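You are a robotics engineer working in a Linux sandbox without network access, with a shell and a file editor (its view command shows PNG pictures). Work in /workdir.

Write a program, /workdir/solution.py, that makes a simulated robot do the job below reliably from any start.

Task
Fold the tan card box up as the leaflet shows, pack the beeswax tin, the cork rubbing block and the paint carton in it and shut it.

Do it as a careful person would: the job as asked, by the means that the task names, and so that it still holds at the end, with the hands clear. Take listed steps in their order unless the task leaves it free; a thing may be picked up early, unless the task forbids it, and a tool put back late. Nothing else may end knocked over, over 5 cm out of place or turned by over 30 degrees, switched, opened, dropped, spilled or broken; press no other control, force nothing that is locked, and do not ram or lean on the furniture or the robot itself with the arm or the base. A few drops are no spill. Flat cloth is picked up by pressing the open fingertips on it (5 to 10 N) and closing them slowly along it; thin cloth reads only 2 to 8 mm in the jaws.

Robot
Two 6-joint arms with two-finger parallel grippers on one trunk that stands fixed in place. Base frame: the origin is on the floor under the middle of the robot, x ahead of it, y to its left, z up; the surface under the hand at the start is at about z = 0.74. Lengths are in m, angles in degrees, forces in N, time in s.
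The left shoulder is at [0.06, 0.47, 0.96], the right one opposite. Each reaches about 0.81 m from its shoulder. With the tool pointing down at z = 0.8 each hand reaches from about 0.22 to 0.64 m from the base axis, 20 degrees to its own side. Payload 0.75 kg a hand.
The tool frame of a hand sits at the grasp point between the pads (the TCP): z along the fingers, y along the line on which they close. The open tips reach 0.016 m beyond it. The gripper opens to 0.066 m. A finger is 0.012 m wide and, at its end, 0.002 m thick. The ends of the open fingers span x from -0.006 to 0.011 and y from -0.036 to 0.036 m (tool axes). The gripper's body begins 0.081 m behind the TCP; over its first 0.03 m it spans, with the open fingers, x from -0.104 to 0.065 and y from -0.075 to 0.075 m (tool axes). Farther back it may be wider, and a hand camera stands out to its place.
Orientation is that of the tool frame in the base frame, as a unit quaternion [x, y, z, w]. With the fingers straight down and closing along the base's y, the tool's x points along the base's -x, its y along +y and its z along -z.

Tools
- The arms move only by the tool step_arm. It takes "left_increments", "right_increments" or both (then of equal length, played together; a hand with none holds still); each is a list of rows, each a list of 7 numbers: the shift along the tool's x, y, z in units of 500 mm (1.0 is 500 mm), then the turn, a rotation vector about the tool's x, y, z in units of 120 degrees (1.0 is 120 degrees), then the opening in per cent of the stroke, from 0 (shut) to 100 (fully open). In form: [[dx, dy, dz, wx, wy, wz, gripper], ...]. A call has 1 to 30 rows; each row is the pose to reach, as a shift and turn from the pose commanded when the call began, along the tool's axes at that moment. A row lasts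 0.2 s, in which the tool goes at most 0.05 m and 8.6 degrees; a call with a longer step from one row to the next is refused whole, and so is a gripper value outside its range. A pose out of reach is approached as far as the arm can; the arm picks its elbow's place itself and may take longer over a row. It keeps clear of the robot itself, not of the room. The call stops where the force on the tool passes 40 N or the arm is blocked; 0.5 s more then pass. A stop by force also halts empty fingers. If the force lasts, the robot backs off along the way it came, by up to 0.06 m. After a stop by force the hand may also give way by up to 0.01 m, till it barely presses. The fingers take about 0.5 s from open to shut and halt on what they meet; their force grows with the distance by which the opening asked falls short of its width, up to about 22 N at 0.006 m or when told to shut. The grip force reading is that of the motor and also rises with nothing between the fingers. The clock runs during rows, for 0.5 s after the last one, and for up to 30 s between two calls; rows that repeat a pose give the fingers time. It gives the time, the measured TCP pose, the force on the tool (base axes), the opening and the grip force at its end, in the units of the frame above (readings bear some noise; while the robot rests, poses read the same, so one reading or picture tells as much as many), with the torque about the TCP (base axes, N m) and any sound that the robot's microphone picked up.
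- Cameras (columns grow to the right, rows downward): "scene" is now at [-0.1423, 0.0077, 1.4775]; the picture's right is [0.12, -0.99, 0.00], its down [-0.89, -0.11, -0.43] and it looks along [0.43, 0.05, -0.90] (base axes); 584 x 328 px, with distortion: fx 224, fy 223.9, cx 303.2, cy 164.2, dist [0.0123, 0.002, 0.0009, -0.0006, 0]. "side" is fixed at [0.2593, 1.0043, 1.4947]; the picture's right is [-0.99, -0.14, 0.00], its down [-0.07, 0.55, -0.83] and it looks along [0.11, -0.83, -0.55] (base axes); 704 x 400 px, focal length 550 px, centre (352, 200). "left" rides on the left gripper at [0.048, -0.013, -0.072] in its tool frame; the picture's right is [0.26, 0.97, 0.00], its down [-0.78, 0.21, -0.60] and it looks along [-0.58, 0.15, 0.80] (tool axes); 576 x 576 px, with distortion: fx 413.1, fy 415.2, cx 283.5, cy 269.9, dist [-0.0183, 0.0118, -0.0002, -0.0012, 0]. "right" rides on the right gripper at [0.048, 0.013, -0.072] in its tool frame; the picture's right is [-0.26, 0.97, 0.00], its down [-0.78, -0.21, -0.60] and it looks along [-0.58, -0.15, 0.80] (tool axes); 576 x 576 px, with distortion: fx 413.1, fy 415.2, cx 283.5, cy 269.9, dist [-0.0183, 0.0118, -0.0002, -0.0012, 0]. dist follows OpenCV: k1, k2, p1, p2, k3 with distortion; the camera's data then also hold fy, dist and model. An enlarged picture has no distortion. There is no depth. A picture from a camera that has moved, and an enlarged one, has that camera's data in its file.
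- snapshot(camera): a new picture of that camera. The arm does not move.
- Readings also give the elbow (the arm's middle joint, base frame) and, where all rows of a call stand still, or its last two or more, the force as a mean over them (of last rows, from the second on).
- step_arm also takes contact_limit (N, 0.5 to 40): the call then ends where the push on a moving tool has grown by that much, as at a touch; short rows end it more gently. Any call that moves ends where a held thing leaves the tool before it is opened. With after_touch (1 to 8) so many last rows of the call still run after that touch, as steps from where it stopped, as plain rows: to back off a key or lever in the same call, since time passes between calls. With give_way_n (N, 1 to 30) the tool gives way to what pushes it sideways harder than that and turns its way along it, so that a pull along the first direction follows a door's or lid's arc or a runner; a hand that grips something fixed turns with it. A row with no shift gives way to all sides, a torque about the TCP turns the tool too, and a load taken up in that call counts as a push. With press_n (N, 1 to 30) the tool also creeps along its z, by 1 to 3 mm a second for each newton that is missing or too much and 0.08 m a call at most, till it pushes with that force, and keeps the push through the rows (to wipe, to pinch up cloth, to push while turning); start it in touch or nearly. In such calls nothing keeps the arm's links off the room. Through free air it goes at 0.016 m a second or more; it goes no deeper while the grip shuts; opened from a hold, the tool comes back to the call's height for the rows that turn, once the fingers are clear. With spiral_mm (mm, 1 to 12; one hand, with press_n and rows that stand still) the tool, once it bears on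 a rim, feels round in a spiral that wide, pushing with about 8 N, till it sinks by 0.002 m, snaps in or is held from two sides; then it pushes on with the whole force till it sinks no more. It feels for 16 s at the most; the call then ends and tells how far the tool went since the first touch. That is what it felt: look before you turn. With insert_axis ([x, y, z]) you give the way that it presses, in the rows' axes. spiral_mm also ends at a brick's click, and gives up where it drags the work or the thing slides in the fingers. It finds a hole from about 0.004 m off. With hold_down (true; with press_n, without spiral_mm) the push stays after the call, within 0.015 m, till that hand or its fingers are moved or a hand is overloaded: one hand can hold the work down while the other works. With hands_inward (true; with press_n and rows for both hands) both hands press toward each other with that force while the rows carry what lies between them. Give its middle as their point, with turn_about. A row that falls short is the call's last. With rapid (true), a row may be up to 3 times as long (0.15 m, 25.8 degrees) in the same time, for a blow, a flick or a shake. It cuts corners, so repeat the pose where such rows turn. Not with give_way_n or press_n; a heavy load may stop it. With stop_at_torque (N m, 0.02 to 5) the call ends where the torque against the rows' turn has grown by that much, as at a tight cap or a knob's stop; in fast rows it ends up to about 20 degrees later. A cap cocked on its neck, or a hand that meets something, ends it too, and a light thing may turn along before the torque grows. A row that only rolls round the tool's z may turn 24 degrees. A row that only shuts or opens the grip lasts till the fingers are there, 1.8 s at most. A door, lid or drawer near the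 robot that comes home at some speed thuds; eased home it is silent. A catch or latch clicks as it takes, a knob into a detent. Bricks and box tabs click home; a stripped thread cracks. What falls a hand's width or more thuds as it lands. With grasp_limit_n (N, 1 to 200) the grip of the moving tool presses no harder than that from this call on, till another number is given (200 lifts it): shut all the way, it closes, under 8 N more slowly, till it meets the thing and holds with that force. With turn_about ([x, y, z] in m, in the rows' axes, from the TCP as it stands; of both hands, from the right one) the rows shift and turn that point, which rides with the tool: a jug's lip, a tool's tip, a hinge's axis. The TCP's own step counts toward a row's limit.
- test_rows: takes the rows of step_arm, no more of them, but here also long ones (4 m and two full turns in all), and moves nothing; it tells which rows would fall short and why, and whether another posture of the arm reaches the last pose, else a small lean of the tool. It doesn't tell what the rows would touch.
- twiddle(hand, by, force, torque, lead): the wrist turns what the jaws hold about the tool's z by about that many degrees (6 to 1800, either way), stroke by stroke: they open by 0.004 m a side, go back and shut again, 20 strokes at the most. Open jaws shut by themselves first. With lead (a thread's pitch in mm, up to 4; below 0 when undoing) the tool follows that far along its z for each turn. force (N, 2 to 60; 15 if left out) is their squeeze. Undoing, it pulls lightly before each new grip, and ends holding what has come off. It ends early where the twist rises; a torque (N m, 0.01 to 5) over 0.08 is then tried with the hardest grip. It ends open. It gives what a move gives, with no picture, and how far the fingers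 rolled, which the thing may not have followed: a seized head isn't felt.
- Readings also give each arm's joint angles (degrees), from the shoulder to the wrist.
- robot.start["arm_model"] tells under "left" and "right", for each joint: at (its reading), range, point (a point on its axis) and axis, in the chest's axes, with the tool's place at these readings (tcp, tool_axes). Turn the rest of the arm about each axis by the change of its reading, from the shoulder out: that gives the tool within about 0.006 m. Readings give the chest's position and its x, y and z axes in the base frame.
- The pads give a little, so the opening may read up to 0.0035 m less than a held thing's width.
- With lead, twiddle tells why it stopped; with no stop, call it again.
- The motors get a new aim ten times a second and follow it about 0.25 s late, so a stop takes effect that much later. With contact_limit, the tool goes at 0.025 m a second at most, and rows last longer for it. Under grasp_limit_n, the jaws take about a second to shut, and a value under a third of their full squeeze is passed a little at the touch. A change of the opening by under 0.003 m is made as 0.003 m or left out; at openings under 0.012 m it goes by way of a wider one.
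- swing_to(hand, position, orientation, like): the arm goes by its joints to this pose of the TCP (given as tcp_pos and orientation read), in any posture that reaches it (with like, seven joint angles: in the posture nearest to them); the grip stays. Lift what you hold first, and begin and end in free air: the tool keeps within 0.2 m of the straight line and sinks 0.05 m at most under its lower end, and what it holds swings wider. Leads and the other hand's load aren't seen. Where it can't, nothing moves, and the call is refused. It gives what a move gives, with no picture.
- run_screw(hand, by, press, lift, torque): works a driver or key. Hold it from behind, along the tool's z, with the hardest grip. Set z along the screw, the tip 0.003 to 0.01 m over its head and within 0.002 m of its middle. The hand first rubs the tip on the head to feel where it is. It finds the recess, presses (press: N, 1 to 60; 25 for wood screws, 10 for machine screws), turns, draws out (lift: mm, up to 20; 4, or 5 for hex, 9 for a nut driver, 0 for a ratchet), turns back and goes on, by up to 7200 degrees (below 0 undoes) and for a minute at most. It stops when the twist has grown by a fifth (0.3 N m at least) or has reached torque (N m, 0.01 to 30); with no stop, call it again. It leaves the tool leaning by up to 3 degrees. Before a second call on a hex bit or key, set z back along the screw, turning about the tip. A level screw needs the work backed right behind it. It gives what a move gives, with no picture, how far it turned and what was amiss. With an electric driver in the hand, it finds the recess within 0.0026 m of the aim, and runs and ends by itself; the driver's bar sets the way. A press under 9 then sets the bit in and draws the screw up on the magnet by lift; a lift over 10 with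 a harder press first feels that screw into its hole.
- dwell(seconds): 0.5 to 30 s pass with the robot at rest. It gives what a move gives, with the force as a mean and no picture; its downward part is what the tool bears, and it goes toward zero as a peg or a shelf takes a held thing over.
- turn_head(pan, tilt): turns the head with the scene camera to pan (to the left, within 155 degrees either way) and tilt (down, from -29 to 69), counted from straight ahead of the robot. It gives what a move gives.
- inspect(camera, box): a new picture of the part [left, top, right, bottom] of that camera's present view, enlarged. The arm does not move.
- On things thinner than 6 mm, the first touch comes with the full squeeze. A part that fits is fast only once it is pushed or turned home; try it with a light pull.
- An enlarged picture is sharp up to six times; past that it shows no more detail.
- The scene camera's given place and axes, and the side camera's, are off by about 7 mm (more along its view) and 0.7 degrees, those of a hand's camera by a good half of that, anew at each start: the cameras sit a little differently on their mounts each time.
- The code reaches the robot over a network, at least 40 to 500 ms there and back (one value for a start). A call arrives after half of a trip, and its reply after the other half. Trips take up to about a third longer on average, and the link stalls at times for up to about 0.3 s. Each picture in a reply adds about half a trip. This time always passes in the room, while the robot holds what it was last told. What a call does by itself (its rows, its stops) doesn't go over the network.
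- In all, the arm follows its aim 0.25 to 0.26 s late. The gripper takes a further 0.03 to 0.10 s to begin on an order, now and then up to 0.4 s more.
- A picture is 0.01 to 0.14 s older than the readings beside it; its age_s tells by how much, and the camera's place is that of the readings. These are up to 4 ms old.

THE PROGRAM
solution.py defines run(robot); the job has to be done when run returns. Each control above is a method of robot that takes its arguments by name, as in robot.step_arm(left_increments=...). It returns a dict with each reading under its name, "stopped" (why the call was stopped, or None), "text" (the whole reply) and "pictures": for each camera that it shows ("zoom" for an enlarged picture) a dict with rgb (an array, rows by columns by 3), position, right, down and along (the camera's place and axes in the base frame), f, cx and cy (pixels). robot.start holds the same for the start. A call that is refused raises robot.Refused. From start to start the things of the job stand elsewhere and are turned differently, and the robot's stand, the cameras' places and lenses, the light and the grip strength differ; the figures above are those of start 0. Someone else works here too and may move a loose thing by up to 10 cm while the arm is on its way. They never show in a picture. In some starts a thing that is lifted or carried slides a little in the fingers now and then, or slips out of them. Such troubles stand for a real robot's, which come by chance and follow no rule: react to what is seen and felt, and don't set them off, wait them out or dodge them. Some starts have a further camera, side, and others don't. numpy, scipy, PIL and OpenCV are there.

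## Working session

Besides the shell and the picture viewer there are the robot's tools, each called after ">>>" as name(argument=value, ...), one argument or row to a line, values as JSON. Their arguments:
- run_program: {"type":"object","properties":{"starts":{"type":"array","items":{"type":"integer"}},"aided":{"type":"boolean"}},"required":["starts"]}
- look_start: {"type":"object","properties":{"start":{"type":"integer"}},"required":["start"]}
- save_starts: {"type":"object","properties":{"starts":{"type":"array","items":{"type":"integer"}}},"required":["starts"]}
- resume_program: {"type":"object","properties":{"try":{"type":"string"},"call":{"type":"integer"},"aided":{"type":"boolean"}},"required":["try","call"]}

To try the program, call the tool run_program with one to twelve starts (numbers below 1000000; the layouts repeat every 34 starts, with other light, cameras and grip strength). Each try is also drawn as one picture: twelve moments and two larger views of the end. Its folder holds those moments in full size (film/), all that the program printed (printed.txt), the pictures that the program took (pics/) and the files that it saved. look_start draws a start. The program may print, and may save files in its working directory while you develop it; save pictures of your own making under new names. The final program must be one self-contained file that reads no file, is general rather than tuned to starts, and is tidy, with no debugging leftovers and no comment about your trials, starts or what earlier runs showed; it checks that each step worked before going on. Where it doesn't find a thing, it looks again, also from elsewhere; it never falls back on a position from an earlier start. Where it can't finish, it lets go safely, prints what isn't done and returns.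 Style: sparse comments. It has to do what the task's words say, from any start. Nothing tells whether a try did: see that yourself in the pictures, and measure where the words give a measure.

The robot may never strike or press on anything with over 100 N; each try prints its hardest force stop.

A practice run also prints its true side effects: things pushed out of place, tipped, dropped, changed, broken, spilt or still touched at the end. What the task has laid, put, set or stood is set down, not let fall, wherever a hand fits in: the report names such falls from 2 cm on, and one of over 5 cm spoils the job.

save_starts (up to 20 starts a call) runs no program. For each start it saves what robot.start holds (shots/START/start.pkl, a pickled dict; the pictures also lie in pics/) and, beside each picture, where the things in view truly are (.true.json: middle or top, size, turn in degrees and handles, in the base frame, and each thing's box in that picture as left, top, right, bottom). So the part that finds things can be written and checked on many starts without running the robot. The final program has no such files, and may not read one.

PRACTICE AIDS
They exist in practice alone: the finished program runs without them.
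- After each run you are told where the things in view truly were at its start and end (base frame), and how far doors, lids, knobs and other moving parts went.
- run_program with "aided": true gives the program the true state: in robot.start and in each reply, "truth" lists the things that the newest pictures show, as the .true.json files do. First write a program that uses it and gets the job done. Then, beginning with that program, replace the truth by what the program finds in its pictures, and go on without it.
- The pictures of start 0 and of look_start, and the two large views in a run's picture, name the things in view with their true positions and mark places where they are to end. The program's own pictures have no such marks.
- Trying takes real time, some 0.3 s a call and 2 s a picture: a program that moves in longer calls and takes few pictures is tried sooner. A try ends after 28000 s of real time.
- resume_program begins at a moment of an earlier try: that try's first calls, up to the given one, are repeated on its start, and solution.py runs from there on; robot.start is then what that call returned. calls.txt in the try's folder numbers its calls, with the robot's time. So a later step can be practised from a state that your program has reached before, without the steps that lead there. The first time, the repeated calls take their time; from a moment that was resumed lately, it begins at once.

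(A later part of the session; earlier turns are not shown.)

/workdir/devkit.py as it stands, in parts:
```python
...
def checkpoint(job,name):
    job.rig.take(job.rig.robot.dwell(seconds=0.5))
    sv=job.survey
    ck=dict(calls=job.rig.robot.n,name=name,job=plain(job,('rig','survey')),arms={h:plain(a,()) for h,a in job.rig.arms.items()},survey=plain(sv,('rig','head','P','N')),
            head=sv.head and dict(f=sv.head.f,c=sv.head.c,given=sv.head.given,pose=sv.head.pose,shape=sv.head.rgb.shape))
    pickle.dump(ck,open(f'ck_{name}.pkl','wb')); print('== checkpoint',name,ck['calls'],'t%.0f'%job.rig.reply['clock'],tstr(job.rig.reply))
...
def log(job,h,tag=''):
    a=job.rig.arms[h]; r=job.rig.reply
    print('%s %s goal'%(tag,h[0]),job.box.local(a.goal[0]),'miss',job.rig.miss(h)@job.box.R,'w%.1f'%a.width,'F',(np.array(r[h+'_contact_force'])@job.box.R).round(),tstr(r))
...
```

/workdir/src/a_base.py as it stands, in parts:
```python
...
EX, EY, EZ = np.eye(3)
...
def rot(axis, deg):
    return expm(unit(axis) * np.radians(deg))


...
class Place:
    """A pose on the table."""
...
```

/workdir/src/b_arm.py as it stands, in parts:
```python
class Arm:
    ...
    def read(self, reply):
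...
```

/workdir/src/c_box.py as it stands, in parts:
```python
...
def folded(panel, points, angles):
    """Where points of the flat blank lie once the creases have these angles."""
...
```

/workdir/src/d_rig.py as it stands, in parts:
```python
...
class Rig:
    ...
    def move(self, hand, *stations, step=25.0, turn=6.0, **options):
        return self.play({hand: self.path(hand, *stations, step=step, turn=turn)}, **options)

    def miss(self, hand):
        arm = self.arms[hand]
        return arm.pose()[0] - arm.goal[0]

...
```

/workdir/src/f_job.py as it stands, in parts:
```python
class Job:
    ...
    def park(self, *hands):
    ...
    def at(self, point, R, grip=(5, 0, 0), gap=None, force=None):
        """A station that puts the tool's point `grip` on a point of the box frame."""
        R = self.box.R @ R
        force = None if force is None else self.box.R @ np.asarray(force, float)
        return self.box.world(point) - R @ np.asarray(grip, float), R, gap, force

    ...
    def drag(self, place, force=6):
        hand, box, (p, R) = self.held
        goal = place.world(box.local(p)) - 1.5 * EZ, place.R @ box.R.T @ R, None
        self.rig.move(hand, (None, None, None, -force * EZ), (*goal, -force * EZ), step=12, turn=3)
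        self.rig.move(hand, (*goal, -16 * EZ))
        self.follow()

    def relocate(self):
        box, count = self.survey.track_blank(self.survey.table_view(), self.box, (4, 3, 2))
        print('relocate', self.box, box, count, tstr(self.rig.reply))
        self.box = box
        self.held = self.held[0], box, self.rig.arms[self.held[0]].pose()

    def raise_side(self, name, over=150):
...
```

```bash
cd /workdir && cat src/d_rig.py src/f_job.py exp.py devkit.py build.py
```

```text
def tool(look, point=0.0, lean=0.0):
    """Tool axes: its camera faces the bearing `look`, its fingers lean toward the bearing `point`."""
    R = rot(EZ, look) @ np.diag([-1.0, 1, -1])
    return rot(vec(*polar(1, point - 90), 0), lean) @ R


class Rig:
    """Moves the fingertips along paths given in the base frame."""

    def __init__(self, robot):
        self.robot = robot
        self.arms = {h: Arm(h, robot.start) for h in HANDS}
        self.reply = robot.start

    def take(self, reply):
        self.reply = reply
        for arm in self.arms.values():
            arm.read(reply)

    def path(self, hand, *stations, step=25.0, turn=6.0):
        """Straight lines through stations (tip, axes, gap, force); what is None stays as it was."""
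        arm = self.arms[hand]
        (p, R), gap, out = arm.goal, arm.gap, []
        for station in stations:
            p1, R1, gap1, force = (*station, None, None, None)[:4]
            p1, R1 = p if p1 is None else p1, R if R1 is None else R1
            gap = gap if gap1 is None else gap1
            w = logm(R.T @ R1)
            n = max(1, int(np.ceil(max(np.linalg.norm(p1 - p) / step, np.degrees(np.linalg.norm(w)) / turn))))
            out += [(p + (p1 - p) * k / n, R @ expm(w * k / n), gap, force) for k in range(1, n + 1)]
            p, R = p1, R1
        return out

    def send(self, aims, **options):
        count = max(map(len, aims.values()))
        aims = {h: a + a[-1:] * (count - len(a)) for h, a in aims.items()}
        last, rows = {h: (*self.arms[h].aim, self.arms[h].gap) for h in aims}, []
        for k in range(count):
            turns = {h: logm(last[h][1].T @ aims[h][k][1]) for h in aims}
            n = 1 + int(max(max(np.linalg.norm(aims[h][k][0] - last[h][0]) / 48,
                                np.degrees(np.linalg.norm(turns[h])) / 8.3) for h in aims))
            for t in np.arange(1, n + 1) / n:
                rows.append({h: (last[h][0] + (aims[h][k][0] - last[h][0]) * t,
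                                 last[h][1] @ expm(turns[h] * t), aims[h][k][2]) for h in aims})
            last = rows[-1]
        for k in range(0, len(rows), 30):
            part, call = rows[k:k + 30], {}
            for h in aims:
                p0, R0 = self.arms[h].aim
                call[h + "_increments"] = [
                    [*(R0.T @ (p - p0) / 500).tolist(), *(np.degrees(logm(R0.T @ R)) / 120).tolist(),
                     float(np.clip(gap / STROKE * 100, 0, 100))] for p, R, gap in (row[h] for row in part)]
            self.take(self.robot.step_arm(**call, **options))
            for h in aims:
                self.arms[h].aim, self.arms[h].gap = part[-1][h][:2], part[-1][h][2]
            if self.reply["stopped"]:
                for h in aims:
                    self.arms[h].aim = self.arms[h].reading
                    self.arms[h].goal = self.arms[h].pose()
                print("stopped:", self.reply["stopped"][:90])
                return False
        return True

    def play(self, paths, **options):
        aims = {h: self.arms[h].aims(path) for h, path in paths.items()}
        for h, path in paths.items():
            self.arms[h].goal = path[-1][:2]
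        return self.send(aims, **options)

    def move(self, hand, *stations, step=25.0, turn=6.0, **options):
        return self.play({hand: self.path(hand, *stations, step=step, turn=turn)}, **options)

    def miss(self, hand):
        arm = self.arms[hand]
        return arm.pose()[0] - arm.goal[0]

    def settle(self, hand, within=1.5, tries=3):
        """In free air: correct what the friction left over."""
        arm = self.arms[hand]
        for _ in range(tries):
            if np.linalg.norm(self.miss(hand)) < within:
                break
            short = arm.wanted - arm.q
            lagging = (short * arm.way > 0) & (np.abs(arm.way) > 0.6)
            arm.bias = np.clip(arm.bias + 0.6 * short * lagging, -0.012, 0.012)
            self.move(hand, (None,))

    def look(self, camera):
        return View(self.robot.snapshot(camera=camera)["pictures"][camera])


class Job:
    def __init__(self, robot):
        self.rig = Rig(robot)
        self.survey = Survey(self.rig)
        self.box = None

    def park(self, *hands):
        paths = {}
        for h in hands:
            tip = self.rig.arms[h].goal[0]
            side = 1 if h == "left" else -1
            paths[h] = self.rig.path(h, (vec(tip[0], tip[1], max(tip[2], TABLE + 130)),),
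                                     (vec(320, side * 400, 970), tool(-side * 40)), step=40, turn=8)
        self.rig.play(paths)

    def calibrate(self):
        rig, survey = self.rig, self.survey
        box = guess = survey.find_blank()
        if box is None:
            raise Failed("the box's blank was not found")
        P, N = box.world(survey.P), survey.N @ box.R.T
        view = survey.zoom(P)
        view.pose = view.align(P, N, (6, 3, 2))[0]
        views = [("scene", view)]
        for hand, side in (("left", 1), ("right", -1)):
            for x, y, z, look, point, lean in ((-40, 110, 190, -50, 0, 0), (-50, 60, 120, 25, -90, 25),
                                               (30, 150, 110, -130, -150, 25), (0, 120, 90, -85, -90, 10),
                                               (-10, 30, 130, 80, -60, 40), (-70, 40, 100, -20, 0, 20)):
                tip = vec(min(box.x, 340) + x, side * max(side * box.y + y - 20, -40 + y), TABLE + z)
                rig.move(hand, (tip, tool(side * look, side * point, lean), STROKE), step=40, turn=8)
                view = survey.hand_view(hand)
                P, N = box.world(survey.P), survey.N @ box.R.T
                first = not any(name == hand for name, _ in views)
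                turns = [(0, 0, 0)] + first * [(0.05, 0, 0), (-0.05, 0, 0), (0, 0.05, 0), (0, -0.05, 0)]
                pose, count = max((view.align(P, N, (50, 30, 20, 12, 8, 5, 3), t) for t in turns), key=lambda r: r[1])
                print(hand, count)
                if count > 70:
                    view.pose = pose
                    views.append((hand, view))
                    if first:
                        self.readjust(views, box, guess)
            self.park(hand)
        self.box, shares = survey.adjust(views, box, guess)
        print(guess, self.box, np.round(shares, 2))

    def readjust(self, views, box, guess):
        self.survey.adjust(views, box, guess)

    def at(self, point, R, grip=(5, 0, 0), gap=None, force=None):
        """A station that puts the tool's point `grip` on a point of the box frame."""
        R = self.box.R @ R
        force = None if force is None else self.box.R @ np.asarray(force, float)
        return self.box.world(point) - R @ np.asarray(grip, float), R, gap, force

    def hold(self, hand, point, R, gap=STROKE, force=16):
        """Press the box's floor on the table with the open fingertips."""
        rig, point = self.rig, vec(*point, CARD)
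        rig.move(hand, self.at(point + 80 * EZ, R, (0, 0, 0), gap), step=40, turn=8)
        rig.move(hand, self.at(point + 6 * EZ, R, (0, 0, 0)), step=15)
        rig.settle(hand)
        rig.move(hand, self.at(point + 1.5 * EZ, R, (0, 0, 0), force=-force * EZ), step=3)
        self.held = hand, self.box, rig.arms[hand].pose()

    def follow(self):
        """The box goes with the fingertips that hold it."""
        hand, box, (p0, R0) = self.held
        p, R = self.rig.arms[hand].pose()
        turn = np.degrees(logm(R @ R0.T)[2])
        self.box = Place(*(p + rot(EZ, turn) @ (box.o - p0))[:2], box.yaw + turn)

    def pry(self, hand, panel, edge, R, grip, lift, angle, squeeze=14):
        """Press a fingertip against the edge of a flat panel and drag it up till its crease gives."""
        rig, out = self.rig, CREASES[panel][1]
        edge = vec(*edge, 0)
        rig.move(hand, self.at(edge + 7 * out + 60 * EZ, R, grip, STROKE), step=40, turn=8)
        rig.move(hand, self.at(edge + 7 * out + 7 * EZ, R, grip), step=15)
        rig.settle(hand)
        rig.move(hand, self.at(edge + 5 * out, R, grip), self.at(edge - out, R, grip), step=3)
        log(self, hand, 'touch')
        path = []
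        for a in np.r_[0, 0, np.linspace(0, angle, 9)]:
            Q = rot(np.cross(out, EZ), a)
            force = Q @ (lift * min(a / 15, 1) * EZ - squeeze * out)
            path.append(self.at(folded(panel, edge, {panel: a}), R, grip, force=force))
        rig.move(hand, *path)
        log(self, hand, 'pried')
        rig.move(hand, self.at(folded(panel, edge, {panel: angle}) + 12 * out, R, grip))
        self.follow()
        log(self, hand, 'off %s' % self.box)

    def drag(self, place, force=6):
        hand, box, (p, R) = self.held
        goal = place.world(box.local(p)) - 1.5 * EZ, place.R @ box.R.T @ R, None
        self.rig.move(hand, (None, None, None, -force * EZ), (*goal, -force * EZ), step=12, turn=3)
        self.rig.move(hand, (*goal, -16 * EZ))
        self.follow()

    def relocate(self):
        box, count = self.survey.track_blank(self.survey.table_view(), self.box, (4, 3, 2))
        print('relocate', self.box, box, count, tstr(self.rig.reply))
        self.box = box
        self.held = self.held[0], box, self.rig.arms[self.held[0]].pose()

    def raise_side(self, name, over=150):
        rig, out = self.rig, CREASES[name][1]
        s, y = out[0], 55
        upright, grip = tool(90, -90, 15 * (s > 0)), (0, -33 * s, 0)
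        self.pry("left", name, (140.3 * s, y), rot(EY, 12 if s > 0 else -6) @ upright, grip, 4, 45)

        def station(angle, force=0, off=0):
            lean = 16 if s > 0 else np.interp(angle, (15, 60), (6, 16))
            pad = rot(EY, s * (lean + 6)) @ EZ
            if angle < 84 - lean:
                point = folded(name, (140.3 * s, y, -off), {name: angle}) - np.interp(angle, (12, 30), (9, 12)) * pad
            else:
                point = folded(name, (128.3 * s, y, -off), {name: angle})
            push = rot(EY, -s * angle) @ (EZ - out * (angle < 45)) * force
            return self.at(point, rot(EY, s * lean) @ upright, grip, force=push)

        rig.move("left", station(12, off=2), station(18), step=5)
        log(self, "left", 'under')
        rig.move("left", *[station(a, 3) for a in np.linspace(18, over, 16)])
        log(self, "left", 'over')
        rig.take(rig.robot.dwell(seconds=10))
        log(self, "left", 'held')
        rig.move("left", *[station(a, off=3) for a in np.linspace(over - 10, 72, 8)])
        log(self, "left", 'back')
        tip, R = rig.arms["left"].goal
        rig.move("left", (tip + 40 * EZ,))
        self.follow()
def experiment(job,at):
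    rig=job.rig
    job.hold('right',(0,-20),tool(-90,90,30),45); log(job,'right')
    job.drag(Place(388,10,0)); log(job,'right'); job.park('left')
    job.relocate(); checkpoint(job,'A')
    job.raise_side('near side'); log(job,'left')
    job.drag(Place(340,10,0)); log(job,'right'); job.park('left')
    job.relocate(); checkpoint(job,'B')
    job.raise_side('far side'); job.park('left'); job.relocate(); checkpoint(job,'sides')
import pickle,base64,copy,traceback,time
np.set_printoptions(precision=1,suppress=True,linewidth=200)
SHORT={'left side':'LS','right side':'RS','left front ear':'LFE','right front ear':'RFE','left back ear':'LBE','right back ear':'RBE','front wall':'FW','wall top':'WT','inner wall':'IW','back wall':'BW','lid':'LID','lid flap':'FL','left lid wing':'LW','right lid wing':'RW'}
def tr(r): return {t['name']:t for t in r.get('truth') or []}
def tstr(r):
    t=tr(r); b=t.get('tan card box')
    s='' if not b else 'box %d,%d,%d,%.0f%s '%(*[round(v*1000) for v in b['centre']],(b['yaw']%360)-180,' TILT%s'%b['tilt'] if b.get('tilt') else '')
    return s+' '.join('%s=%.0f'%(v,t['tan card box '+k]['now']) for k,v in SHORT.items() if 'tan card box '+k in t and abs(t['tan card box '+k]['now'])>1.5)
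class Counted:
    def __init__(s,robot,n): s._r=robot; s.n=n; s.start=robot.start; s.Refused=robot.Refused; s.last=robot.start
    def __getattr__(s,k):
        def f(**kw):
            s.n+=1; s.last=getattr(s._r,k)(**kw)
            for key in s.last:
                if 'sound' in key or 'heard' in key: print('   SOUND',key,s.last[key])
            return s.last
        return f
def pl(v): return ('Place',v.x,v.y,v.yaw) if isinstance(v,Place) else type(v)(pl(x) for x in v) if type(v) in(tuple,list) else {k:pl(x) for k,x in v.items()} if type(v) is dict else v
def unpl(v): return Place(*v[1:]) if type(v) is tuple and v and isinstance(v[0],str) and v[0]=='Place' else type(v)(unpl(x) for x in v) if type(v) in(tuple,list) else {k:unpl(x) for k,x in v.items()} if type(v) is dict else v
def plain(o,skip): return {k:pl(v) for k,v in o.__dict__.items() if k not in skip and not callable(v)}
def unplain(o,d):
    for k,v in d.items(): setattr(o,k,unpl(v))
def checkpoint(job,name):
    job.rig.take(job.rig.robot.dwell(seconds=0.5))
    sv=job.survey
    ck=dict(calls=job.rig.robot.n,name=name,job=plain(job,('rig','survey')),arms={h:plain(a,()) for h,a in job.rig.arms.items()},survey=plain(sv,('rig','head','P','N')),
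            head=sv.head and dict(f=sv.head.f,c=sv.head.c,given=sv.head.given,pose=sv.head.pose,shape=sv.head.rgb.shape))
    pickle.dump(ck,open(f'ck_{name}.pkl','wb')); print('== checkpoint',name,ck['calls'],'t%.0f'%job.rig.reply['clock'],tstr(job.rig.reply))
def make(robot):
    if STATE is None: return Job(Counted(robot,0)),None
    ck=pickle.loads(base64.b64decode(STATE))
    job=Job.__new__(Job); rig=job.rig=Rig.__new__(Rig); rig.robot=Counted(robot,ck['calls']); rig.arms={}; rig.reply=robot.start
    for h in HANDS: rig.arms[h]=Arm.__new__(Arm); unplain(rig.arms[h],ck['arms'][h])
    job.survey=Survey(rig); unplain(job.survey,ck['survey']); unplain(job,ck['job'])
    v=job.survey.head=View.__new__(View); v.__dict__.update(ck['head']); v.rgb=np.zeros(v.shape,np.uint8)
    return job,ck['name']
def log(job,h,tag=''):
    a=job.rig.arms[h]; r=job.rig.reply
    print('%s %s goal'%(tag,h[0]),job.box.local(a.goal[0]),'miss',job.rig.miss(h)@job.box.R,'w%.1f'%a.width,'F',(np.array(r[h+'_contact_force'])@job.box.R).round(),tstr(r))
def shot(job,pts=None,cam='side'):
    b=job.box; pts=b.world(pts if pts is not None else [(x,y,z) for x in(-150,150) for y in(-200,200) for z in(0,100)])
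    if cam=='scene': return job.survey.zoom(pts)
    if not hasattr(job.rig,'side'): job.rig.side=job.rig.look('side')
    uv=job.rig.side.pixels(pts); m=(uv.min(0)+uv.max(0))/2; hw=max(np.ptp(uv[:,0]),np.ptp(uv[:,1])*1.76,118)/2; hw=vec(hw,hw/1.76)
    job.rig.robot.inspect(camera='side',box=[int(v) for v in np.clip(np.r_[m-hw,m+hw],0,(704,400)*2)])
def run(robot):
    job,at=make(robot)
    try: experiment(job,at)
    except Exception: traceback.print_exc(file=__import__('sys').stdout)
    pickle.dump(REC,open('rec.pkl','wb')); print('\n'*1500)
def jerr(job,h):
    a=job.rig.arms[h]; q=a.q.copy()
    for _ in range(8):
        p,R,J=a.fk(q); q=q+np.linalg.solve(J,np.r_[a.aim[0]-p,logm(a.aim[1]@R.T)])
    r=job.rig.reply
    return dict(aim=q,q=a.q.copy(),J=a.fk(a.q)[2],w=np.r_[r[h+'_contact_force'],r[h+'_torque']])
REC=[]
_send=Rig.send
def send(self,aims,**o):
    q0={h:self.arms[h].q.copy() for h in aims}; ok=_send(self,aims,**o)
    class J: rig=self
    if ok:
        for h in aims: REC.append(dict(jerr(J,h),h=h,q0=q0[h],way=self.arms[h].way.copy(),want=self.arms[h].wanted if hasattr(self.arms[h],'wanted') else None,bias=self.arms[h].bias.copy(),tip=self.arms[h].pose()[0]))
    return ok
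Rig.send=send
"""build.py exp.py [run checkpoint] : assemble a development solution.py"""
import sys,glob,pickle,base64
src=''.join(open(f).read() for f in sorted(glob.glob('/workdir/src/*.py')))
state=None
if len(sys.argv)>3:
    run=glob.glob(f'/workdir/runs/{sys.argv[2]}*')[0]
    ck=pickle.load(open(f'{run}/ck_{sys.argv[3]}.pkl','rb')); state=base64.b64encode(pickle.dumps(ck)).decode()
    print('try',run.split('/')[-1],'call',ck['calls'])
open('/workdir/solution.py','w').write(src+'\nSTATE=%r\n'%state+open('/workdir/devkit.py').read()+open(sys.argv[1]).read())
```

```bash
cd /workdir && cat src/c_vision.py src/e_survey.py dry.py lib.py p.sh last.sh mont.py; python3 build.py exp.py 019 cal
```

```text
# One half of the flat blank's outline; None breaks the line at a slit.
OUTLINE = [
    (0, 188.7), (33, 188.7), (35, 191.7), (66, 191.7), (68, 188.7), (86, 188.7), (88.7, 135.6),
    (93, 135.6), None, (95, 135.6), (95, 142.7), (128.7, 142.7), (138.3, 123), (138.3, 83.3),
    (140.3, 83.3), (140.3, -83.3), (138.3, -83.3), (138.3, -119.3), (128.3, -139), (95, -139), None,
    (87.3, -141.7), (95, -142.6), (103, -148), (110, -156), (117, -166), (123, -176), (127.7, -185.3),
    (127.7, -274.3), (87.3, -290), (87.3, -297.3), (82, -297.3), (70.5, -337.5), (0, -337.5), None,
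    (32.7, 82), (32.7, 77.3), (69, 77.3), (69, 82), (32.7, 82)]


def blank_edges(step=4):
    points, normals = [], []
    for a, b in zip(OUTLINE, OUTLINE[1:]):
        if a and b:
            a, d = vec(*a), vec(*b) - a
            n = int(np.linalg.norm(d) / step)
            for k in range(n):
                p = a + d * (k + 0.5) / n
                for s in (1, -1):
                    points.append((s * p[0], p[1], CARD))
                    normals.append(unit((-s * d[1], d[0], 0)))
    return np.array(points), np.array(normals)


class View:
    """An undistorted picture with its camera's pose."""

    def __init__(self, pic):
        self.f = vec(pic["f"], pic.get("fy", pic["f"]))
        self.c = vec(pic["cx"], pic["cy"])
        self.rgb = np.ascontiguousarray(pic["rgb"])
        if pic.get("dist") is not None:
            K = np.array([[self.f[0], 0, self.c[0]], [0, self.f[1], self.c[1]], [0, 0, 1]])
            self.rgb = cv2.undistort(self.rgb, K, vec(*pic["dist"]))
        axes = np.column_stack([pic["right"], pic["down"], pic["along"]])
        self.given = vec(*pic["position"]) * 1000, Rotation.from_matrix(axes).as_matrix()
        self.pose = self.given
        im = cv2.GaussianBlur(self.rgb.astype(np.float32), (0, 0), 0.8)
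        top = im.max(2)
        self.tan = im[..., 0] - im[..., 2]
        grey = ((top - im.min(2) < 0.24 * top) | (top < 25)).astype(np.uint8)
        self.hidden = cv2.dilate(cv2.morphologyEx(grey, cv2.MORPH_OPEN, np.ones((11, 11))), np.ones((7, 7)))

    def pixels(self, P, pose=None):
        p, R = pose or self.pose
        d = (np.atleast_2d(P) - p) @ R
        return self.c + self.f * d[:, :2] / np.maximum(d[:, 2:], 1)

    def on_plane(self, uv, z):
        p, R = self.pose
        uv = np.atleast_2d(uv)
        rays = np.c_[(uv - self.c) / self.f, np.ones(len(uv))] @ R.T
        return p + rays * ((z - p[2]) / rays[:, 2:])

    def sample(self, image, uv, outside, order=1):
        return map_coordinates(image, [uv[..., 1], uv[..., 0]], order=order, cval=outside)

    def find_edges(self, P, N, reach, pose=None):
        """Where the card ends near the flat edge points P: their indices, pixels and normals."""
        p, R = pose or self.pose
        u = self.pixels(P, pose)
        t = self.pixels(P + np.cross(N, EZ), pose) - u
        n = self.pixels(P + N, pose) - u
        t /= np.linalg.norm(t, axis=1, keepdims=True) + 1e-9
        n -= t * (n * t).sum(1, keepdims=True)
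        n /= np.linalg.norm(n, axis=1, keepdims=True) + 1e-9
        s = np.arange(-reach - 1, reach + 1.01, 0.5)
        S = u[:, None] + n[:, None] * s[None, :, None]
        v, hidden = self.sample(self.tan, S, np.nan), self.sample(self.hidden, S, 1, 0)
        g = np.nan_to_num(v[:, :-4] - v[:, 4:]) * (hidden[:, 2:-2] == 0)
        i, k = np.arange(len(P)), g.argmax(1)
        ok = (g[i, k] > 10) & (k > 0) & (k < g.shape[1] - 1) & ((P - p) @ R[:, 2] > 30)
        k = np.clip(k, 1, g.shape[1] - 2)
        bend = np.minimum(g[i, k - 1] - 2 * g[i, k] + g[i, k + 1], -1e-6)
        off = s[2:-2][k] + np.clip(0.25 * (g[i, k - 1] - g[i, k + 1]) / bend, -0.5, 0.5)
        return i[ok], (u + n * off[:, None])[ok], n[ok]

    def align(self, P, N, reaches, turn=(0, 0, 0)):
        """The camera pose that lays the edge points on the picture, and how many fit."""
        p, R = self.pose
        pivot = p + 100 * R[:, 2]

        def moved(x):
            Q = expm(R @ x[3:])
            return pivot + Q @ (p - pivot) + x[:3], Q @ R

        x = np.r_[0.0, 0, 0, turn]
        for reach in reaches:
            i, uv, n = self.find_edges(P, N, reach, moved(x))
            weight = max(reach / 8, 0.5) / vec(8, 8, 8, 0.06, 0.06, 0.06)
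            fit = least_squares(
                lambda y: np.r_[((self.pixels(P[i], moved(y)) - uv) * n).sum(1), y * weight], x,
                loss="cauchy", f_scale=max(reach / 6, 0.7), x_scale=[1] * 3 + [0.01] * 3, max_nfev=12)
            x = fit.x
        return moved(x), int((np.abs(fit.fun[:-6]) < 1).sum())


def colour_masks(rgb):
    r, g, b = np.moveaxis(rgb.astype(np.float32) + 1, -1, 0)
    return (r > 1.3 * b) & (r > 1.03 * g) & (r < 1.55 * g) & (r > 45), (g > 1.15 * r) & (b > r * 0.95)


class Survey:
    """Finds the blank and uses it as the target that ties cameras and arms together."""

    def __init__(self, rig):
        self.rig = rig
        self.P, self.N = blank_edges()
        self.head_fix = np.zeros(6)
        self.head = None

    def aim_head(self, pan=0, tilt=52):
        self.rig.take(self.rig.robot.turn_head(pan=pan, tilt=tilt))
        self.head = self.rig.look("scene")

    def fixed(self, pose, fix):
        p, R = pose
        return p + R @ fix[:3], R @ expm(fix[3:])

    def zoom(self, points):
        """An enlarged head camera picture that takes in these points."""
        uv = self.head.pixels(points)
        height, width = self.head.rgb.shape[:2]
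        half = max(np.ptp(uv[:, 0]), np.ptp(uv[:, 1]) * width / height, width / 6) / 2
        half = vec(half, half * height / width)
        middle = (uv.min(0) + uv.max(0)) / 2
        box = np.clip(np.r_[middle - half, middle + half], 0, (width, height) * 2)
        view = View(self.rig.robot.inspect(camera="scene", box=[int(v) for v in box])["pictures"]["zoom"])
        view.pose = self.fixed(view.given, self.head_fix)
        return view

    def table_view(self):
        return self.zoom([(x, y, TABLE) for x in (200, 700) for y in (-500, 430)])

    def search_blank(self, view):
        xs, ys = np.arange(0, 760, 3.0), np.arange(-660, 560, 3.0)
        grid = np.stack([*np.meshgrid(xs, ys, indexing="ij"), np.full((len(xs), len(ys)), TABLE + CARD)], -1)
        uv = view.pixels(grid.reshape(-1, 3)).reshape(len(xs), len(ys), 2).astype(np.float32)
        card, table = colour_masks(cv2.remap(view.rgb, uv, None, cv2.INTER_LINEAR))
        side = np.array([p for p in OUTLINE[:-6] if p])
        shape = np.r_[side, side[::-1] * (-1, 1)] + (0, 75)
        best = 0, None
        for yaw in range(-60, 61, 3):
            inside = np.zeros((211, 211), np.uint8)
            cv2.fillPoly(inside, [np.int32((shape @ rot(EZ, yaw)[:2, :2].T)[:, ::-1] / 3 + 105.5)], 1)
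            outer = cv2.dilate(inside, np.ones((9, 9))) - inside
            inner = inside - cv2.erode(inside, np.ones((9, 9)))
            weights = (0.8 * inner + 0.2 * inside - outer).astype(np.float32)
            score = cv2.filter2D(card.astype(np.float32) - table, -1, weights) / np.abs(weights).sum()
            score -= 2 * cv2.filter2D((~card).astype(np.float32), -1, inside.astype(np.float32)) / inside.sum() / 4
            i, j = np.unravel_index(score.argmax(), score.shape)
            if score[i, j] > best[0]:
                x, y, _ = vec(xs[i], ys[j], 0) + rot(EZ, yaw) @ (0, 75, 0)
                best = score[i, j], Place(x, y, yaw)
        return best[1] if best[0] > 0.3 else None

    def track_blank(self, view, box, reaches=(8, 5, 3, 2)):
        """The blank's place from its outline, and how many points of that fit."""
        x = vec(box.x, box.y, box.yaw)
        for reach in reaches:
            box = Place(*x)
            i, uv, n = view.find_edges(box.world(self.P), self.N @ box.R.T, reach)
            if len(i) < 30:
                return box, 0
            fit = least_squares(lambda y: ((view.pixels(Place(*y).world(self.P[i])) - uv) * n).sum(1), x,
                                loss="cauchy", f_scale=max(reach / 5, 0.7))
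            x = fit.x
        return Place(*x), int((np.abs(fit.fun) < 1).sum())

    def find_blank(self):
        view = self.table_view()
        box = self.search_blank(view)
        if box is not None:
            box, count = self.track_blank(view, box)
        return box if box is not None and count > 150 else None

    def hand_pose(self, arm, shot, calib):
        q, lever, offset, turn = shot
        tip, R, _ = arm.true_fk(q, calib, lever)
        return tip + R @ (offset + calib[9:12]), R @ expm(calib[12:]) @ turn

    def hand_view(self, hand):
        arm, view = self.rig.arms[hand], self.rig.look(hand)
        p, R, J = arm.fk(arm.q)
        view.shot = arm.q, J[2], R.T @ (view.given[0] - p) - TIP * EZ, R.T @ view.given[1]
        view.pose = self.hand_pose(arm, view.shot, arm.calib)
        return view

    def adjust(self, views, box, guess):
        """Joint offsets, camera mounts and the blank's place that agree with all pictures."""
        arms = self.rig.arms
        arm_spread = np.r_[np.radians([1, 1.2, 1.5, 2.5, 2.5, 2.5, 2, 2, 2]), 3, 3, 3, [0.005] * 3]
        spread = np.r_[arm_spread, arm_spread, 5, 5, 7, [0.01] * 3, 10, 10, 1]
        prior = np.r_[np.zeros(36), guess.x, guess.y, guess.yaw]
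        part = {"left": slice(0, 15), "right": slice(15, 30), "scene": slice(30, 36)}

        def pose(name, view, x):
            if name == "scene":
                return self.fixed(view.given, x[part[name]])
            return self.hand_pose(arms[name], view.shot, x[part[name]])

        def misfit(k, x):
            (name, view), (i, uv, n) = views[k], found[k]
            return ((view.pixels(Place(*x[36:]).world(self.P[i]), pose(name, view, x)) - uv) * n).sum(1)

        found = [v.find_edges(box.world(self.P), self.N @ box.R.T, 3) for _, v in views]
        x = np.r_[arms["left"].calib, arms["right"].calib, self.head_fix, box.x, box.y, box.yaw]
        for scale in (50, 10, 3, 1, 1, 1):
            H, g = np.eye(39), (x - prior) / spread
            for k, (name, _) in enumerate(views):
                r, J = misfit(k, x), np.zeros((len(found[k][0]), 39))
                for j in np.r_[part[name], 36:39]:
                    J[:, j] = (misfit(k, x + 0.01 * spread * np.eye(39)[j]) - r) / 0.01
                w = 0.06 / (1 + (r / scale) ** 2)
                H, g = H + J.T @ (J * w[:, None]), g + J.T @ (w * r)
            x = x - spread * np.linalg.solve(H, g)
        arms["left"].calib, arms["right"].calib, self.head_fix = x[:15], x[15:30], x[30:36]
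        return Place(*x[36:]), [float(np.mean(np.abs(misfit(k, x)) < 1.5)) for k in range(len(views))]

"""Dry run of solution.py on an ideal robot: catches errors, prints clearances."""
import runpy,pickle,sys,os,io,contextlib,numpy as np,itertools
from scipy.spatial import cKDTree
from scipy.spatial.transform import Rotation
os.makedirs('/tmp/dry',exist_ok=True); os.chdir('/tmp/dry')
src=open('/workdir/solution.py').read(); S={'__name__':'sol'}; exec(compile(src,'solution.py','exec'),S)
start=pickle.load(open(f'/workdir/shots/{sys.argv[1] if len(sys.argv)>1 else 4}/start.pkl','rb'))
def block(x,y,h,d=7):
    g=[np.linspace(a,b,max(2,int((b-a)/d)+1)) for a,b in(x,y,h)]
    P=np.array(list(itertools.product(*g))); m=np.zeros(len(P),bool)
    for k in range(3): m|=(P[:,k]==g[k][0])|(P[:,k]==g[k][-1])
    return P[m]*(1,1,-1)
def cloud(hand,gap):
    s=-1 if hand=='left' else 1
    B=[block((-25,25),(-77,77),(90,115)),block((-37,30),(-40,40),(90,115)),block((30,65),(s*13-22,s*13+22),(85,107)),block((-117,-65),(-25,25),(108,153)),block((-65,-30),(-20,20),(115,135)),block((-30,30),(-35,35),(115,225))]
    F=[(x,sg*(gap/2+y),-h) for sg in(1,-1) for h in np.arange(0,90,4) for x in np.linspace(np.interp(h,(0,50,70,90),(0,-20,-27,-27)),np.interp(h,(0,50,70,90),(10,21,31,31)),5) for y in(min(h*.105,8),min(1.5+h*.47,36))]
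    return np.vstack(B),np.array(F)
class Refused(Exception): pass
class Fake:
    Refused=Refused
    def __init__(s): s.start=dict(start); s.job=None; s.n=0
    def reply(s):
        r=dict(start); r['stopped']=None; r['truth']=[]; r['text']=''
        for h,a in s.job.rig.arms.items():
            q=getattr(a,'wanted',a.q); p,R,_=a.fk(q)
            r[h+'_tcp_pos']=p/1000; r[h+'_orientation']=Rotation.from_matrix(R).as_quat(); r[h+'_joint angles']=np.insert(np.degrees(q),2,0); r[h+'_gripper_width']=a.gap/1000
        return r
    def __getattr__(s,k):
        def f(**kw):
            r=s.reply(); r['pictures']={**start['pictures'],'zoom':start['pictures']['scene']}; return r
        return f
fake=Fake(); _make=S['make']
def make(r):
    job,at=_make(r); fake.job=job; return job,at
S['make']=make
def arm_pts(a,q):
    R,t,pts=np.eye(3),np.zeros(3),[]
    for ax,c,d in zip(a.axes,a.points,q-a.at):
        pts.append(R@c+t); Q=S['expm'](ax*d); t,R=t+R@(c-Q@c),R@Q
    return np.vstack([np.linspace(pts[2],pts[4],20)])
_play=S['Rig'].play
def play(self,paths,**o):
    n=max(map(len,paths.values())); worst={}; qs={h:a.q for h,a in self.arms.items()}
    for k in range(n):
        C={}
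        for h,a in self.arms.items():
            tip,R,gap=paths[h][min(k,len(paths[h])-1)][:3] if h in paths else (*a.goal,a.gap)
            qs[h],miss=a.ik(tip,R,qs[h]); B,F=cloud(h,gap); C[h]=(B@R.T+tip,F@R.T+tip,arm_pts(a,qs[h]))
            if h in paths:
                A=np.vstack(C[h][:2])
                for key,v in(('deck',np.maximum(A[:,0]-177,A[:,2]-830).min()),('table',C[h][0][:,2].min()-740),('reach',25-miss*20),('elbow',np.degrees(np.abs(np.c_[qs[h],qs[h]]-a.range).min())+10)): worst[h[0]+key]=min(worst.get(h[0]+key,999),v)
        L,Rr=np.vstack(C['left'][:2]),np.vstack(C['right'][:2])
        d=min(cKDTree(L).query(Rr)[0].min(),cKDTree(L).query(C['right'][2])[0].min()-32,cKDTree(Rr).query(C['left'][2])[0].min()-32)
        worst['hands']=min(worst.get('hands',999),d)
    bad={k:round(float(v)) for k,v in worst.items() if v<20}
    if bad:
        import traceback
        print('  !',bad,[f'{f.name}:{f.lineno}' for f in traceback.extract_stack() if f.filename=='solution.py' and f.name not in('run','move')][-3:],file=sys.stderr)
    return _play(self,paths,**o)
S['Rig'].play=play
S['Survey'].track_blank=lambda self,view,box,*a:(box,300)
exec(open('/workdir/drystubs.py').read(),S) if os.path.exists('/workdir/drystubs.py') else 0
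out=io.StringIO()
with contextlib.redirect_stdout(out): S['run'](fake)
t=out.getvalue().strip()
print(t[t.index('Traceback'):][-900:] if 'Traceback' in t else 'dry ok, %d lines'%len(t.splitlines()))
import glob,pickle
exec(''.join(open(f).read() for f in sorted(glob.glob('/workdir/src/*.py'))))
np.set_printoptions(precision=1,suppress=True,linewidth=200)
def start(n): return pickle.load(open(f'/workdir/shots/{n}/start.pkl','rb'))
#!/bin/bash
# print the log of the newest run (or the one given)
d=$(ls -d /workdir/runs/${1:-0}* | tail -1); echo $d; grep -v '^$' $d/printed.txt | cut -c1-${2:-190}
#!/bin/bash
# montage of the newest run's pictures: cols width pattern [run]
d=$(ls -d /workdir/runs/${4:-0}* | tail -1); python3 /workdir/mont.py $1 $2 $(ls $d/pics/*.png | grep -v '/000_' | grep -E "${3:-.}" | tail -${N:-30})
import sys,glob
from PIL import Image,ImageDraw
def mont(files,cols,out='/workdir/m.png',w=None):
    ims=[Image.open(f).convert('RGB') for f in files]
    if w: ims=[i.resize((w,int(i.height*w/i.width)),Image.LANCZOS) for i in ims]
    W=max(i.width for i in ims);H=max(i.height for i in ims)
    M=Image.new('RGB',(W*cols,H*((len(ims)+cols-1)//cols)))
    for k,(i,f) in enumerate(zip(ims,files)):
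        ImageDraw.Draw(i).text((3,3),f.split('/')[-1][:-4],fill=(255,255,0)); M.paste(i,(W*(k%cols),H*(k//cols)))
    M.save(out)
if __name__=='__main__':
    mont(sys.argv[3:],int(sys.argv[1]),w=int(sys.argv[2]) or None)
try 019_start7 call 32
```

>>> resume_program(
  try="019_start7",
  call=32,
  aided=true,
)

```text
start 7: the program ran to its end; ended at 148 s after 41 calls; force stops 0; side effects: kit is still touched; picture: runs/020_start7/film.png
truly, at the start (base frame, m): tan card box middle [0.382, -0.002, 0.741], turned -179.0 degrees; beeswax tin middle [0.594, -0.267, 0.75], turned 9.0 degrees; tan card box inside top [0.382, -0.004, 0.743], turned -179.0 degrees; cork rubbing block middle [0.614, -0.112, 0.75], turned 108.0 degrees; paint carton middle [0.589, 0.057, 0.75], turned -151.0 degrees; tan card box front wall middle [0.38, 0.109, 0.741], turned to -0.0 degrees (shut 90.0, open 0.0); tan card box wall top middle [0.38, 0.137, 0.741], turned to -0.0 degrees (shut 90.0, open 0.0); tan card box right front ear middle [0.264, 0.108, 0.741], turned to -0.0 degrees (shut 90.0, open 0.0); tan card box right side middle [0.266, -0.005, 0.741], turned to 0.0 degrees (shut 90.0, open 0.0); tan card box inner wall middle [0.379, 0.164, 0.741], turned to -0.0 degrees (shut 90.0, open 0.0); tan card box left front ear middle [0.496, 0.112, 0.741], turned to -0.0 degrees (shut 90.0, open 0.0); tan card box left side middle [0.499, 0.0, 0.741], turned to 0.0 degrees (shut 90.0, open 0.0); tan card box back wall middle [0.385, -0.114, 0.741], turned to -0.0 degrees (shut 90.0, open 0.0); tan card box right lid wing middle [0.281, -0.225, 0.741], turned to 0.0 degrees (shut 90.0, open 0.0); tan card box right back ear middle [0.269, -0.115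, 0.741], turned to 0.0 degrees (shut 90.0, open 0.0); tan card box lid middle [0.387, -0.22, 0.741], turned to 0.0 degrees (shut 90.0, open 0.0)
truly, at the end (base frame, m): tan card box middle [0.362, 0.018, 0.741], turned 180.0 degrees; beeswax tin middle [0.594, -0.267, 0.75], turned 9.0 degrees; tan card box inside top [0.362, 0.016, 0.743], turned 180.0 degrees; cork rubbing block middle [0.614, -0.112, 0.75], turned 108.0 degrees; paint carton middle [0.589, 0.057, 0.75], turned -151.0 degrees; tan card box back wall middle [0.362, -0.094, 0.741], turned to 0.1 degrees (shut 90.0, open 0.0); tan card box right side middle [0.246, 0.018, 0.742], turned to 0.1 degrees (shut 90.0, open 0.0); tan card box right back ear middle [0.246, -0.093, 0.742], turned to 0.2 degrees (shut 90.0, open 0.0); tan card box left side middle [0.478, 0.017, 0.742], turned to 0.0 degrees (shut 90.0, open 0.0); tan card box front wall middle [0.362, 0.129, 0.742], turned to 0.0 degrees (shut 90.0, open 0.0); tan card box left back ear middle [0.477, -0.093, 0.742], turned to 0.3 degrees (shut 90.0, open 0.0); tan card box wall top middle [0.362, 0.157, 0.742], turned to 0.0 degrees (shut 90.0, open 0.0); tan card box right front ear middle [0.246, 0.131, 0.742], turned to 0.1 degrees (shut 90.0, open 0.0); tan card box lid middle [0.361, -0.2, 0.742], turned to -0.1 degrees (shut 90.0, open 0.0); tan card box left front ear middle [0.478, 0.13, 0.742], turned to -0.0 degrees (shut 90.0, open 0.0); tan card box inner wall middle [0.363, 0.184, 0.742], turned to -0.0 degrees (shut 90.0, open 0.0)
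truly, parts that move: tan card box front wall turns from 90 (shut) to 0 (open) degrees: -0 at the start, -0 to 0.3 on the way, 0 at the end; tan card box wall top turns from 90 (shut) to 0 (open) degrees: -0 at the start, -0 to -0 on the way, 0 at the end; tan card box right front ear turns from 90 (shut) to 0 (open) degrees: -0 at the start, -0 to 0.1 on the way, 0.1 at the end; tan card box right side turns from 90 (shut) to 0 (open) degrees: 0 at the start, 0 to 0.1 on the way, 0.1 at the end; tan card box inner wall turns from 90 (shut) to 0 (open) degrees: -0 at the start, -0 to -0 on the way, -0 at the end; tan card box left front ear turns from 90 (shut) to 0 (open) degrees: -0 at the start, -0 to -0 on the way, -0 at the end; tan card box left side turns from 90 (shut) to 0 (open) degrees: 0 at the start, 0 to 0.3 on the way, 0 at the end; tan card box back wall turns from 90 (shut) to 0 (open) degrees: -0 at the start, -0 to 0.1 on the way, 0.1 at the end
.8] miss [ 3.9 -1.9  1.9] w44.5 F [-1. -6. 20.] box 362,17,741,0 
relocate (344.2, 8.1, -0.9 deg) (340.3, 10.4, -0.5 deg) 77 box 362,17,741,0 
== checkpoint B 57 t108 box 362,17,741,0 
touch l goal [107.   55.    6.9] miss [ 2.7 -1.2  3.3] w65.9 F [ 16. -11.  -5.] box 362,17,741,0 
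pried l goal [94.8 55.  41.8] miss [-25.5  -6.8 -14.6] w65.9 F [ 14. -12.  -5.] box 362,17,741,0 
off (340.1, 10.7, -0.4 deg) l goal [107.   54.6  41.8] miss [-2.4 -0.3 -0.8] w65.9 F [-13.  11.   1.] box 362,17,741,0 
under l goal [102.9  55.   15. ] miss [ 0.3 -0.6  1.2] w65.9 F [ 15. -13.  -5.] box 362,17,741,0 
over l goal [28.7 55.  30.3] miss [-2.2 -0.3 -0.5] w65.9 F [ 8. -7. -1.] box 362,17,741,0 
held l goal [28.7 55.  30.3] miss [-3.3 -0.3 -0.7] w65.9 F [ 4. -4. -1.] box 362,18,741,0 
back l goal [75.4 55.  44.2] miss [-0.  -0.4 -0.2] w65.9 F [-13.  11.   2.] box 362,18,741,0 
relocate (340.1, 11.0, -0.4 deg) (341.0, 11.0, -0.6 deg) 79 box 362,18,741,0 
== checkpoint sides 73 t148 box 362,18,741,0
```

```bash
cd /workdir && ./p.sh; ls runs/020_start7 runs/020_start7/pics
```

```text
/workdir/runs/020_start7
 r goal [ -0.  -20.    4.5] miss [-1.1 -0.7 -1.2] w45.0 F [-3. -2. 22.] box 382,-2,741,1 
 r goal [ -5.8 -19.8   1.8] miss [ 4.7 -1.   1.3] w45.0 F [ 9.  4. 24.] box 390,15,741,0 
relocate (392.8, 9.0, -0.1 deg) (392.3, 8.3, -0.1 deg) 391 box 390,15,741,0 
== checkpoint A 40 t67 box 390,15,741,0 
touch l goal [-106.5   55.     3.4] miss [-1.3  0.1 -0.1] w65.9 F [-5.  9.  3.] box 390,15,741,0 
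pried l goal [-94.2  55.   38.4] miss [18.3  8.2 -3.4] w65.9 F [-1. -0. -6.] box 394,14,741,-1 
off (394.8, 7.0, -1.1 deg) l goal [-109.7   54.4   38.4] miss [ 1.7  0.3 -0.4] w65.9 F [ 6. -9. -4.] box 394,14,741,-1 
under l goal [-103.4   55.     9.2] miss [-0.9  1.7 -0.9] w65.9 F [ 3. -8. -6.] box 394,14,741,-1 
over l goal [-28.7  55.   30.3] miss [-0.5  1.2 -3.4] w65.9 F [-6.  9.  3.] box 394,14,741,-1 
held l goal [-28.7  55.   30.3] miss [ 1.4 -0.3 -3.2] w65.9 F [-2.  3.  2.] box 394,14,741,-1 
back l goal [-75.4  55.   44.2] miss [-0.2 -0.2  0.1] w65.9 F [  6. -11.  -4.] box 394,14,741,-1 
 l goal [-75.   55.2  84.2] miss [-1.2  0.3 -1. ] w65.9 F [-1.  3. -6.] box 394,14,741,-1 
 r goal [ -4.5 -18.2   1.8] miss [ 3.9 -1.9  1.9] w44.5 F [-1. -6. 20.] box 362,17,741,0 
relocate (344.2, 8.1, -0.9 deg) (340.3, 10.4, -0.5 deg) 77 box 362,17,741,0 
== checkpoint B 57 t108 box 362,17,741,0 
touch l goal [107.   55.    6.9] miss [ 2.7 -1.2  3.3] w65.9 F [ 16. -11.  -5.] box 362,17,741,0 
pried l goal [94.8 55.  41.8] miss [-25.5  -6.8 -14.6] w65.9 F [ 14. -12.  -5.] box 362,17,741,0 
off (340.1, 10.7, -0.4 deg) l goal [107.   54.6  41.8] miss [-2.4 -0.3 -0.8] w65.9 F [-13.  11.   1.] box 362,17,741,0 
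under l goal [102.9  55.   15. ] miss [ 0.3 -0.6  1.2] w65.9 F [ 15. -13.  -5.] box 362,17,741,0 
over l goal [28.7 55.  30.3] miss [-2.2 -0.3 -0.5] w65.9 F [ 8. -7. -1.] box 362,17,741,0 
held l goal [28.7 55.  30.3] miss [-3.3 -0.3 -0.7] w65.9 F [ 4. -4. -1.] box 362,18,741,0 
back l goal [75.4 55.  44.2] miss [-0.  -0.4 -0.2] w65.9 F [-13.  11.   2.] box 362,18,741,0 
relocate (340.1, 11.0, -0.4 deg) (341.0, 11.0, -0.6 deg) 79 box 362,18,741,0 
== checkpoint sides 73 t148 box 362,18,741,0 
runs/020_start7:
calls.txt
ck_A.pkl
ck_B.pkl
ck_sides.pkl
film
film.png
pics
printed.txt
rec.pkl
solution.py

runs/020_start7/pics:
050_zoom.json
050_zoom.png
072_zoom.json
072_zoom.png
094_zoom.json
094_zoom.png
```

View /workdir/runs/020_start7/film.png

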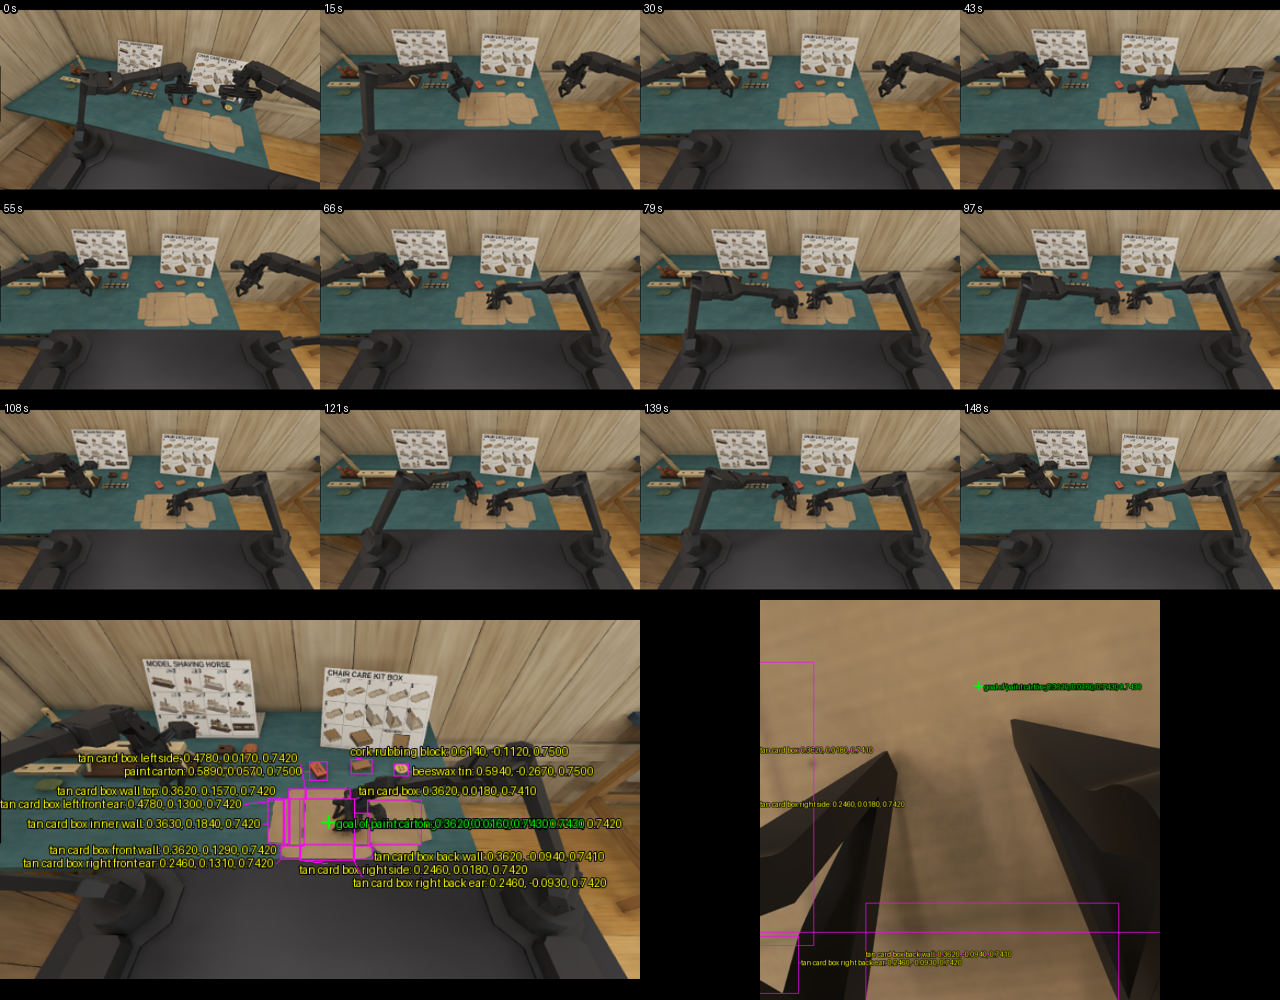

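```bash
cd /workdir && python3 - <<'E'
import re
s=open('src/f_job.py').read()
a=s.index("        rig.move(hand, self.at(edge + 5 * out, R, grip), self.at(edge - out, R, grip), step=3)")
b=s.index("        rig.move(hand, *path)\n        log(self, hand, 'pried')")
s=s[:a]+'''        rig.move(hand, self.at(edge + 7 * out - 2 * EZ, R, grip, force=-6 * EZ), step=3)
        log(self, hand, 'table')
        level = (rig.miss(hand)[2] - 2) * EZ
        rig.move(hand, self.at(edge + level - out, R, grip, force=-6 * EZ), step=3)
        log(self, hand, 'touch')
        rig.move(hand, self.at(edge + level - 1.5 * out, R, grip, force=-6 * EZ - squeeze * out))
        log(self, hand, 'squeeze')
        path = []
        for a in np.linspace(0, angle, 7)[1:]:
            Q = rot(np.cross(out, EZ), a)
            force = Q @ (lift * min(a / 15, 1) * EZ - squeeze * out)
            path.append(self.at(folded(panel, edge, {panel: a}) + level, R, grip, force=force))
'''+s[b:]
s=s.replace("def drag(self, place, force=6):","def drag(self, place, force=12):")
s=s.replace("self.box, (4, 3, 2))","self.box, (12, 8, 5, 3, 2))")
open('src/f_job.py','w').write(s)
E
cat > exp.py <<'E'
def experiment(job,at):
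    rig=job.rig
    job.raise_side('near side'); log(job,'left')
    job.drag(Place(340,10,0)); log(job,'right'); job.park('left')
    job.relocate(); checkpoint(job,'B')
    job.raise_side('far side'); job.park('left'); job.relocate(); checkpoint(job,'sides')
E
python3 build.py exp.py 020 A && python3 dry.py 7
```

```text
try 020_start7 call 40
dry ok, 24 lines  ! {'ldeck': 14} ['experiment:698', 'raise_side:606', 'pry:569']
  ! {'ldeck': 13} ['experiment:698', 'raise_side:606', 'pry:571']
  ! {'ldeck': 16} ['experiment:698', 'raise_side:606', 'pry:574']
  ! {'ldeck': 17} ['experiment:698', 'raise_side:618']
  ! {'ldeck': 18, 'hands': 10} ['experiment:698', 'raise_side:620']
  ! {'hands': 17} ['experiment:698', 'raise_side:624']
```

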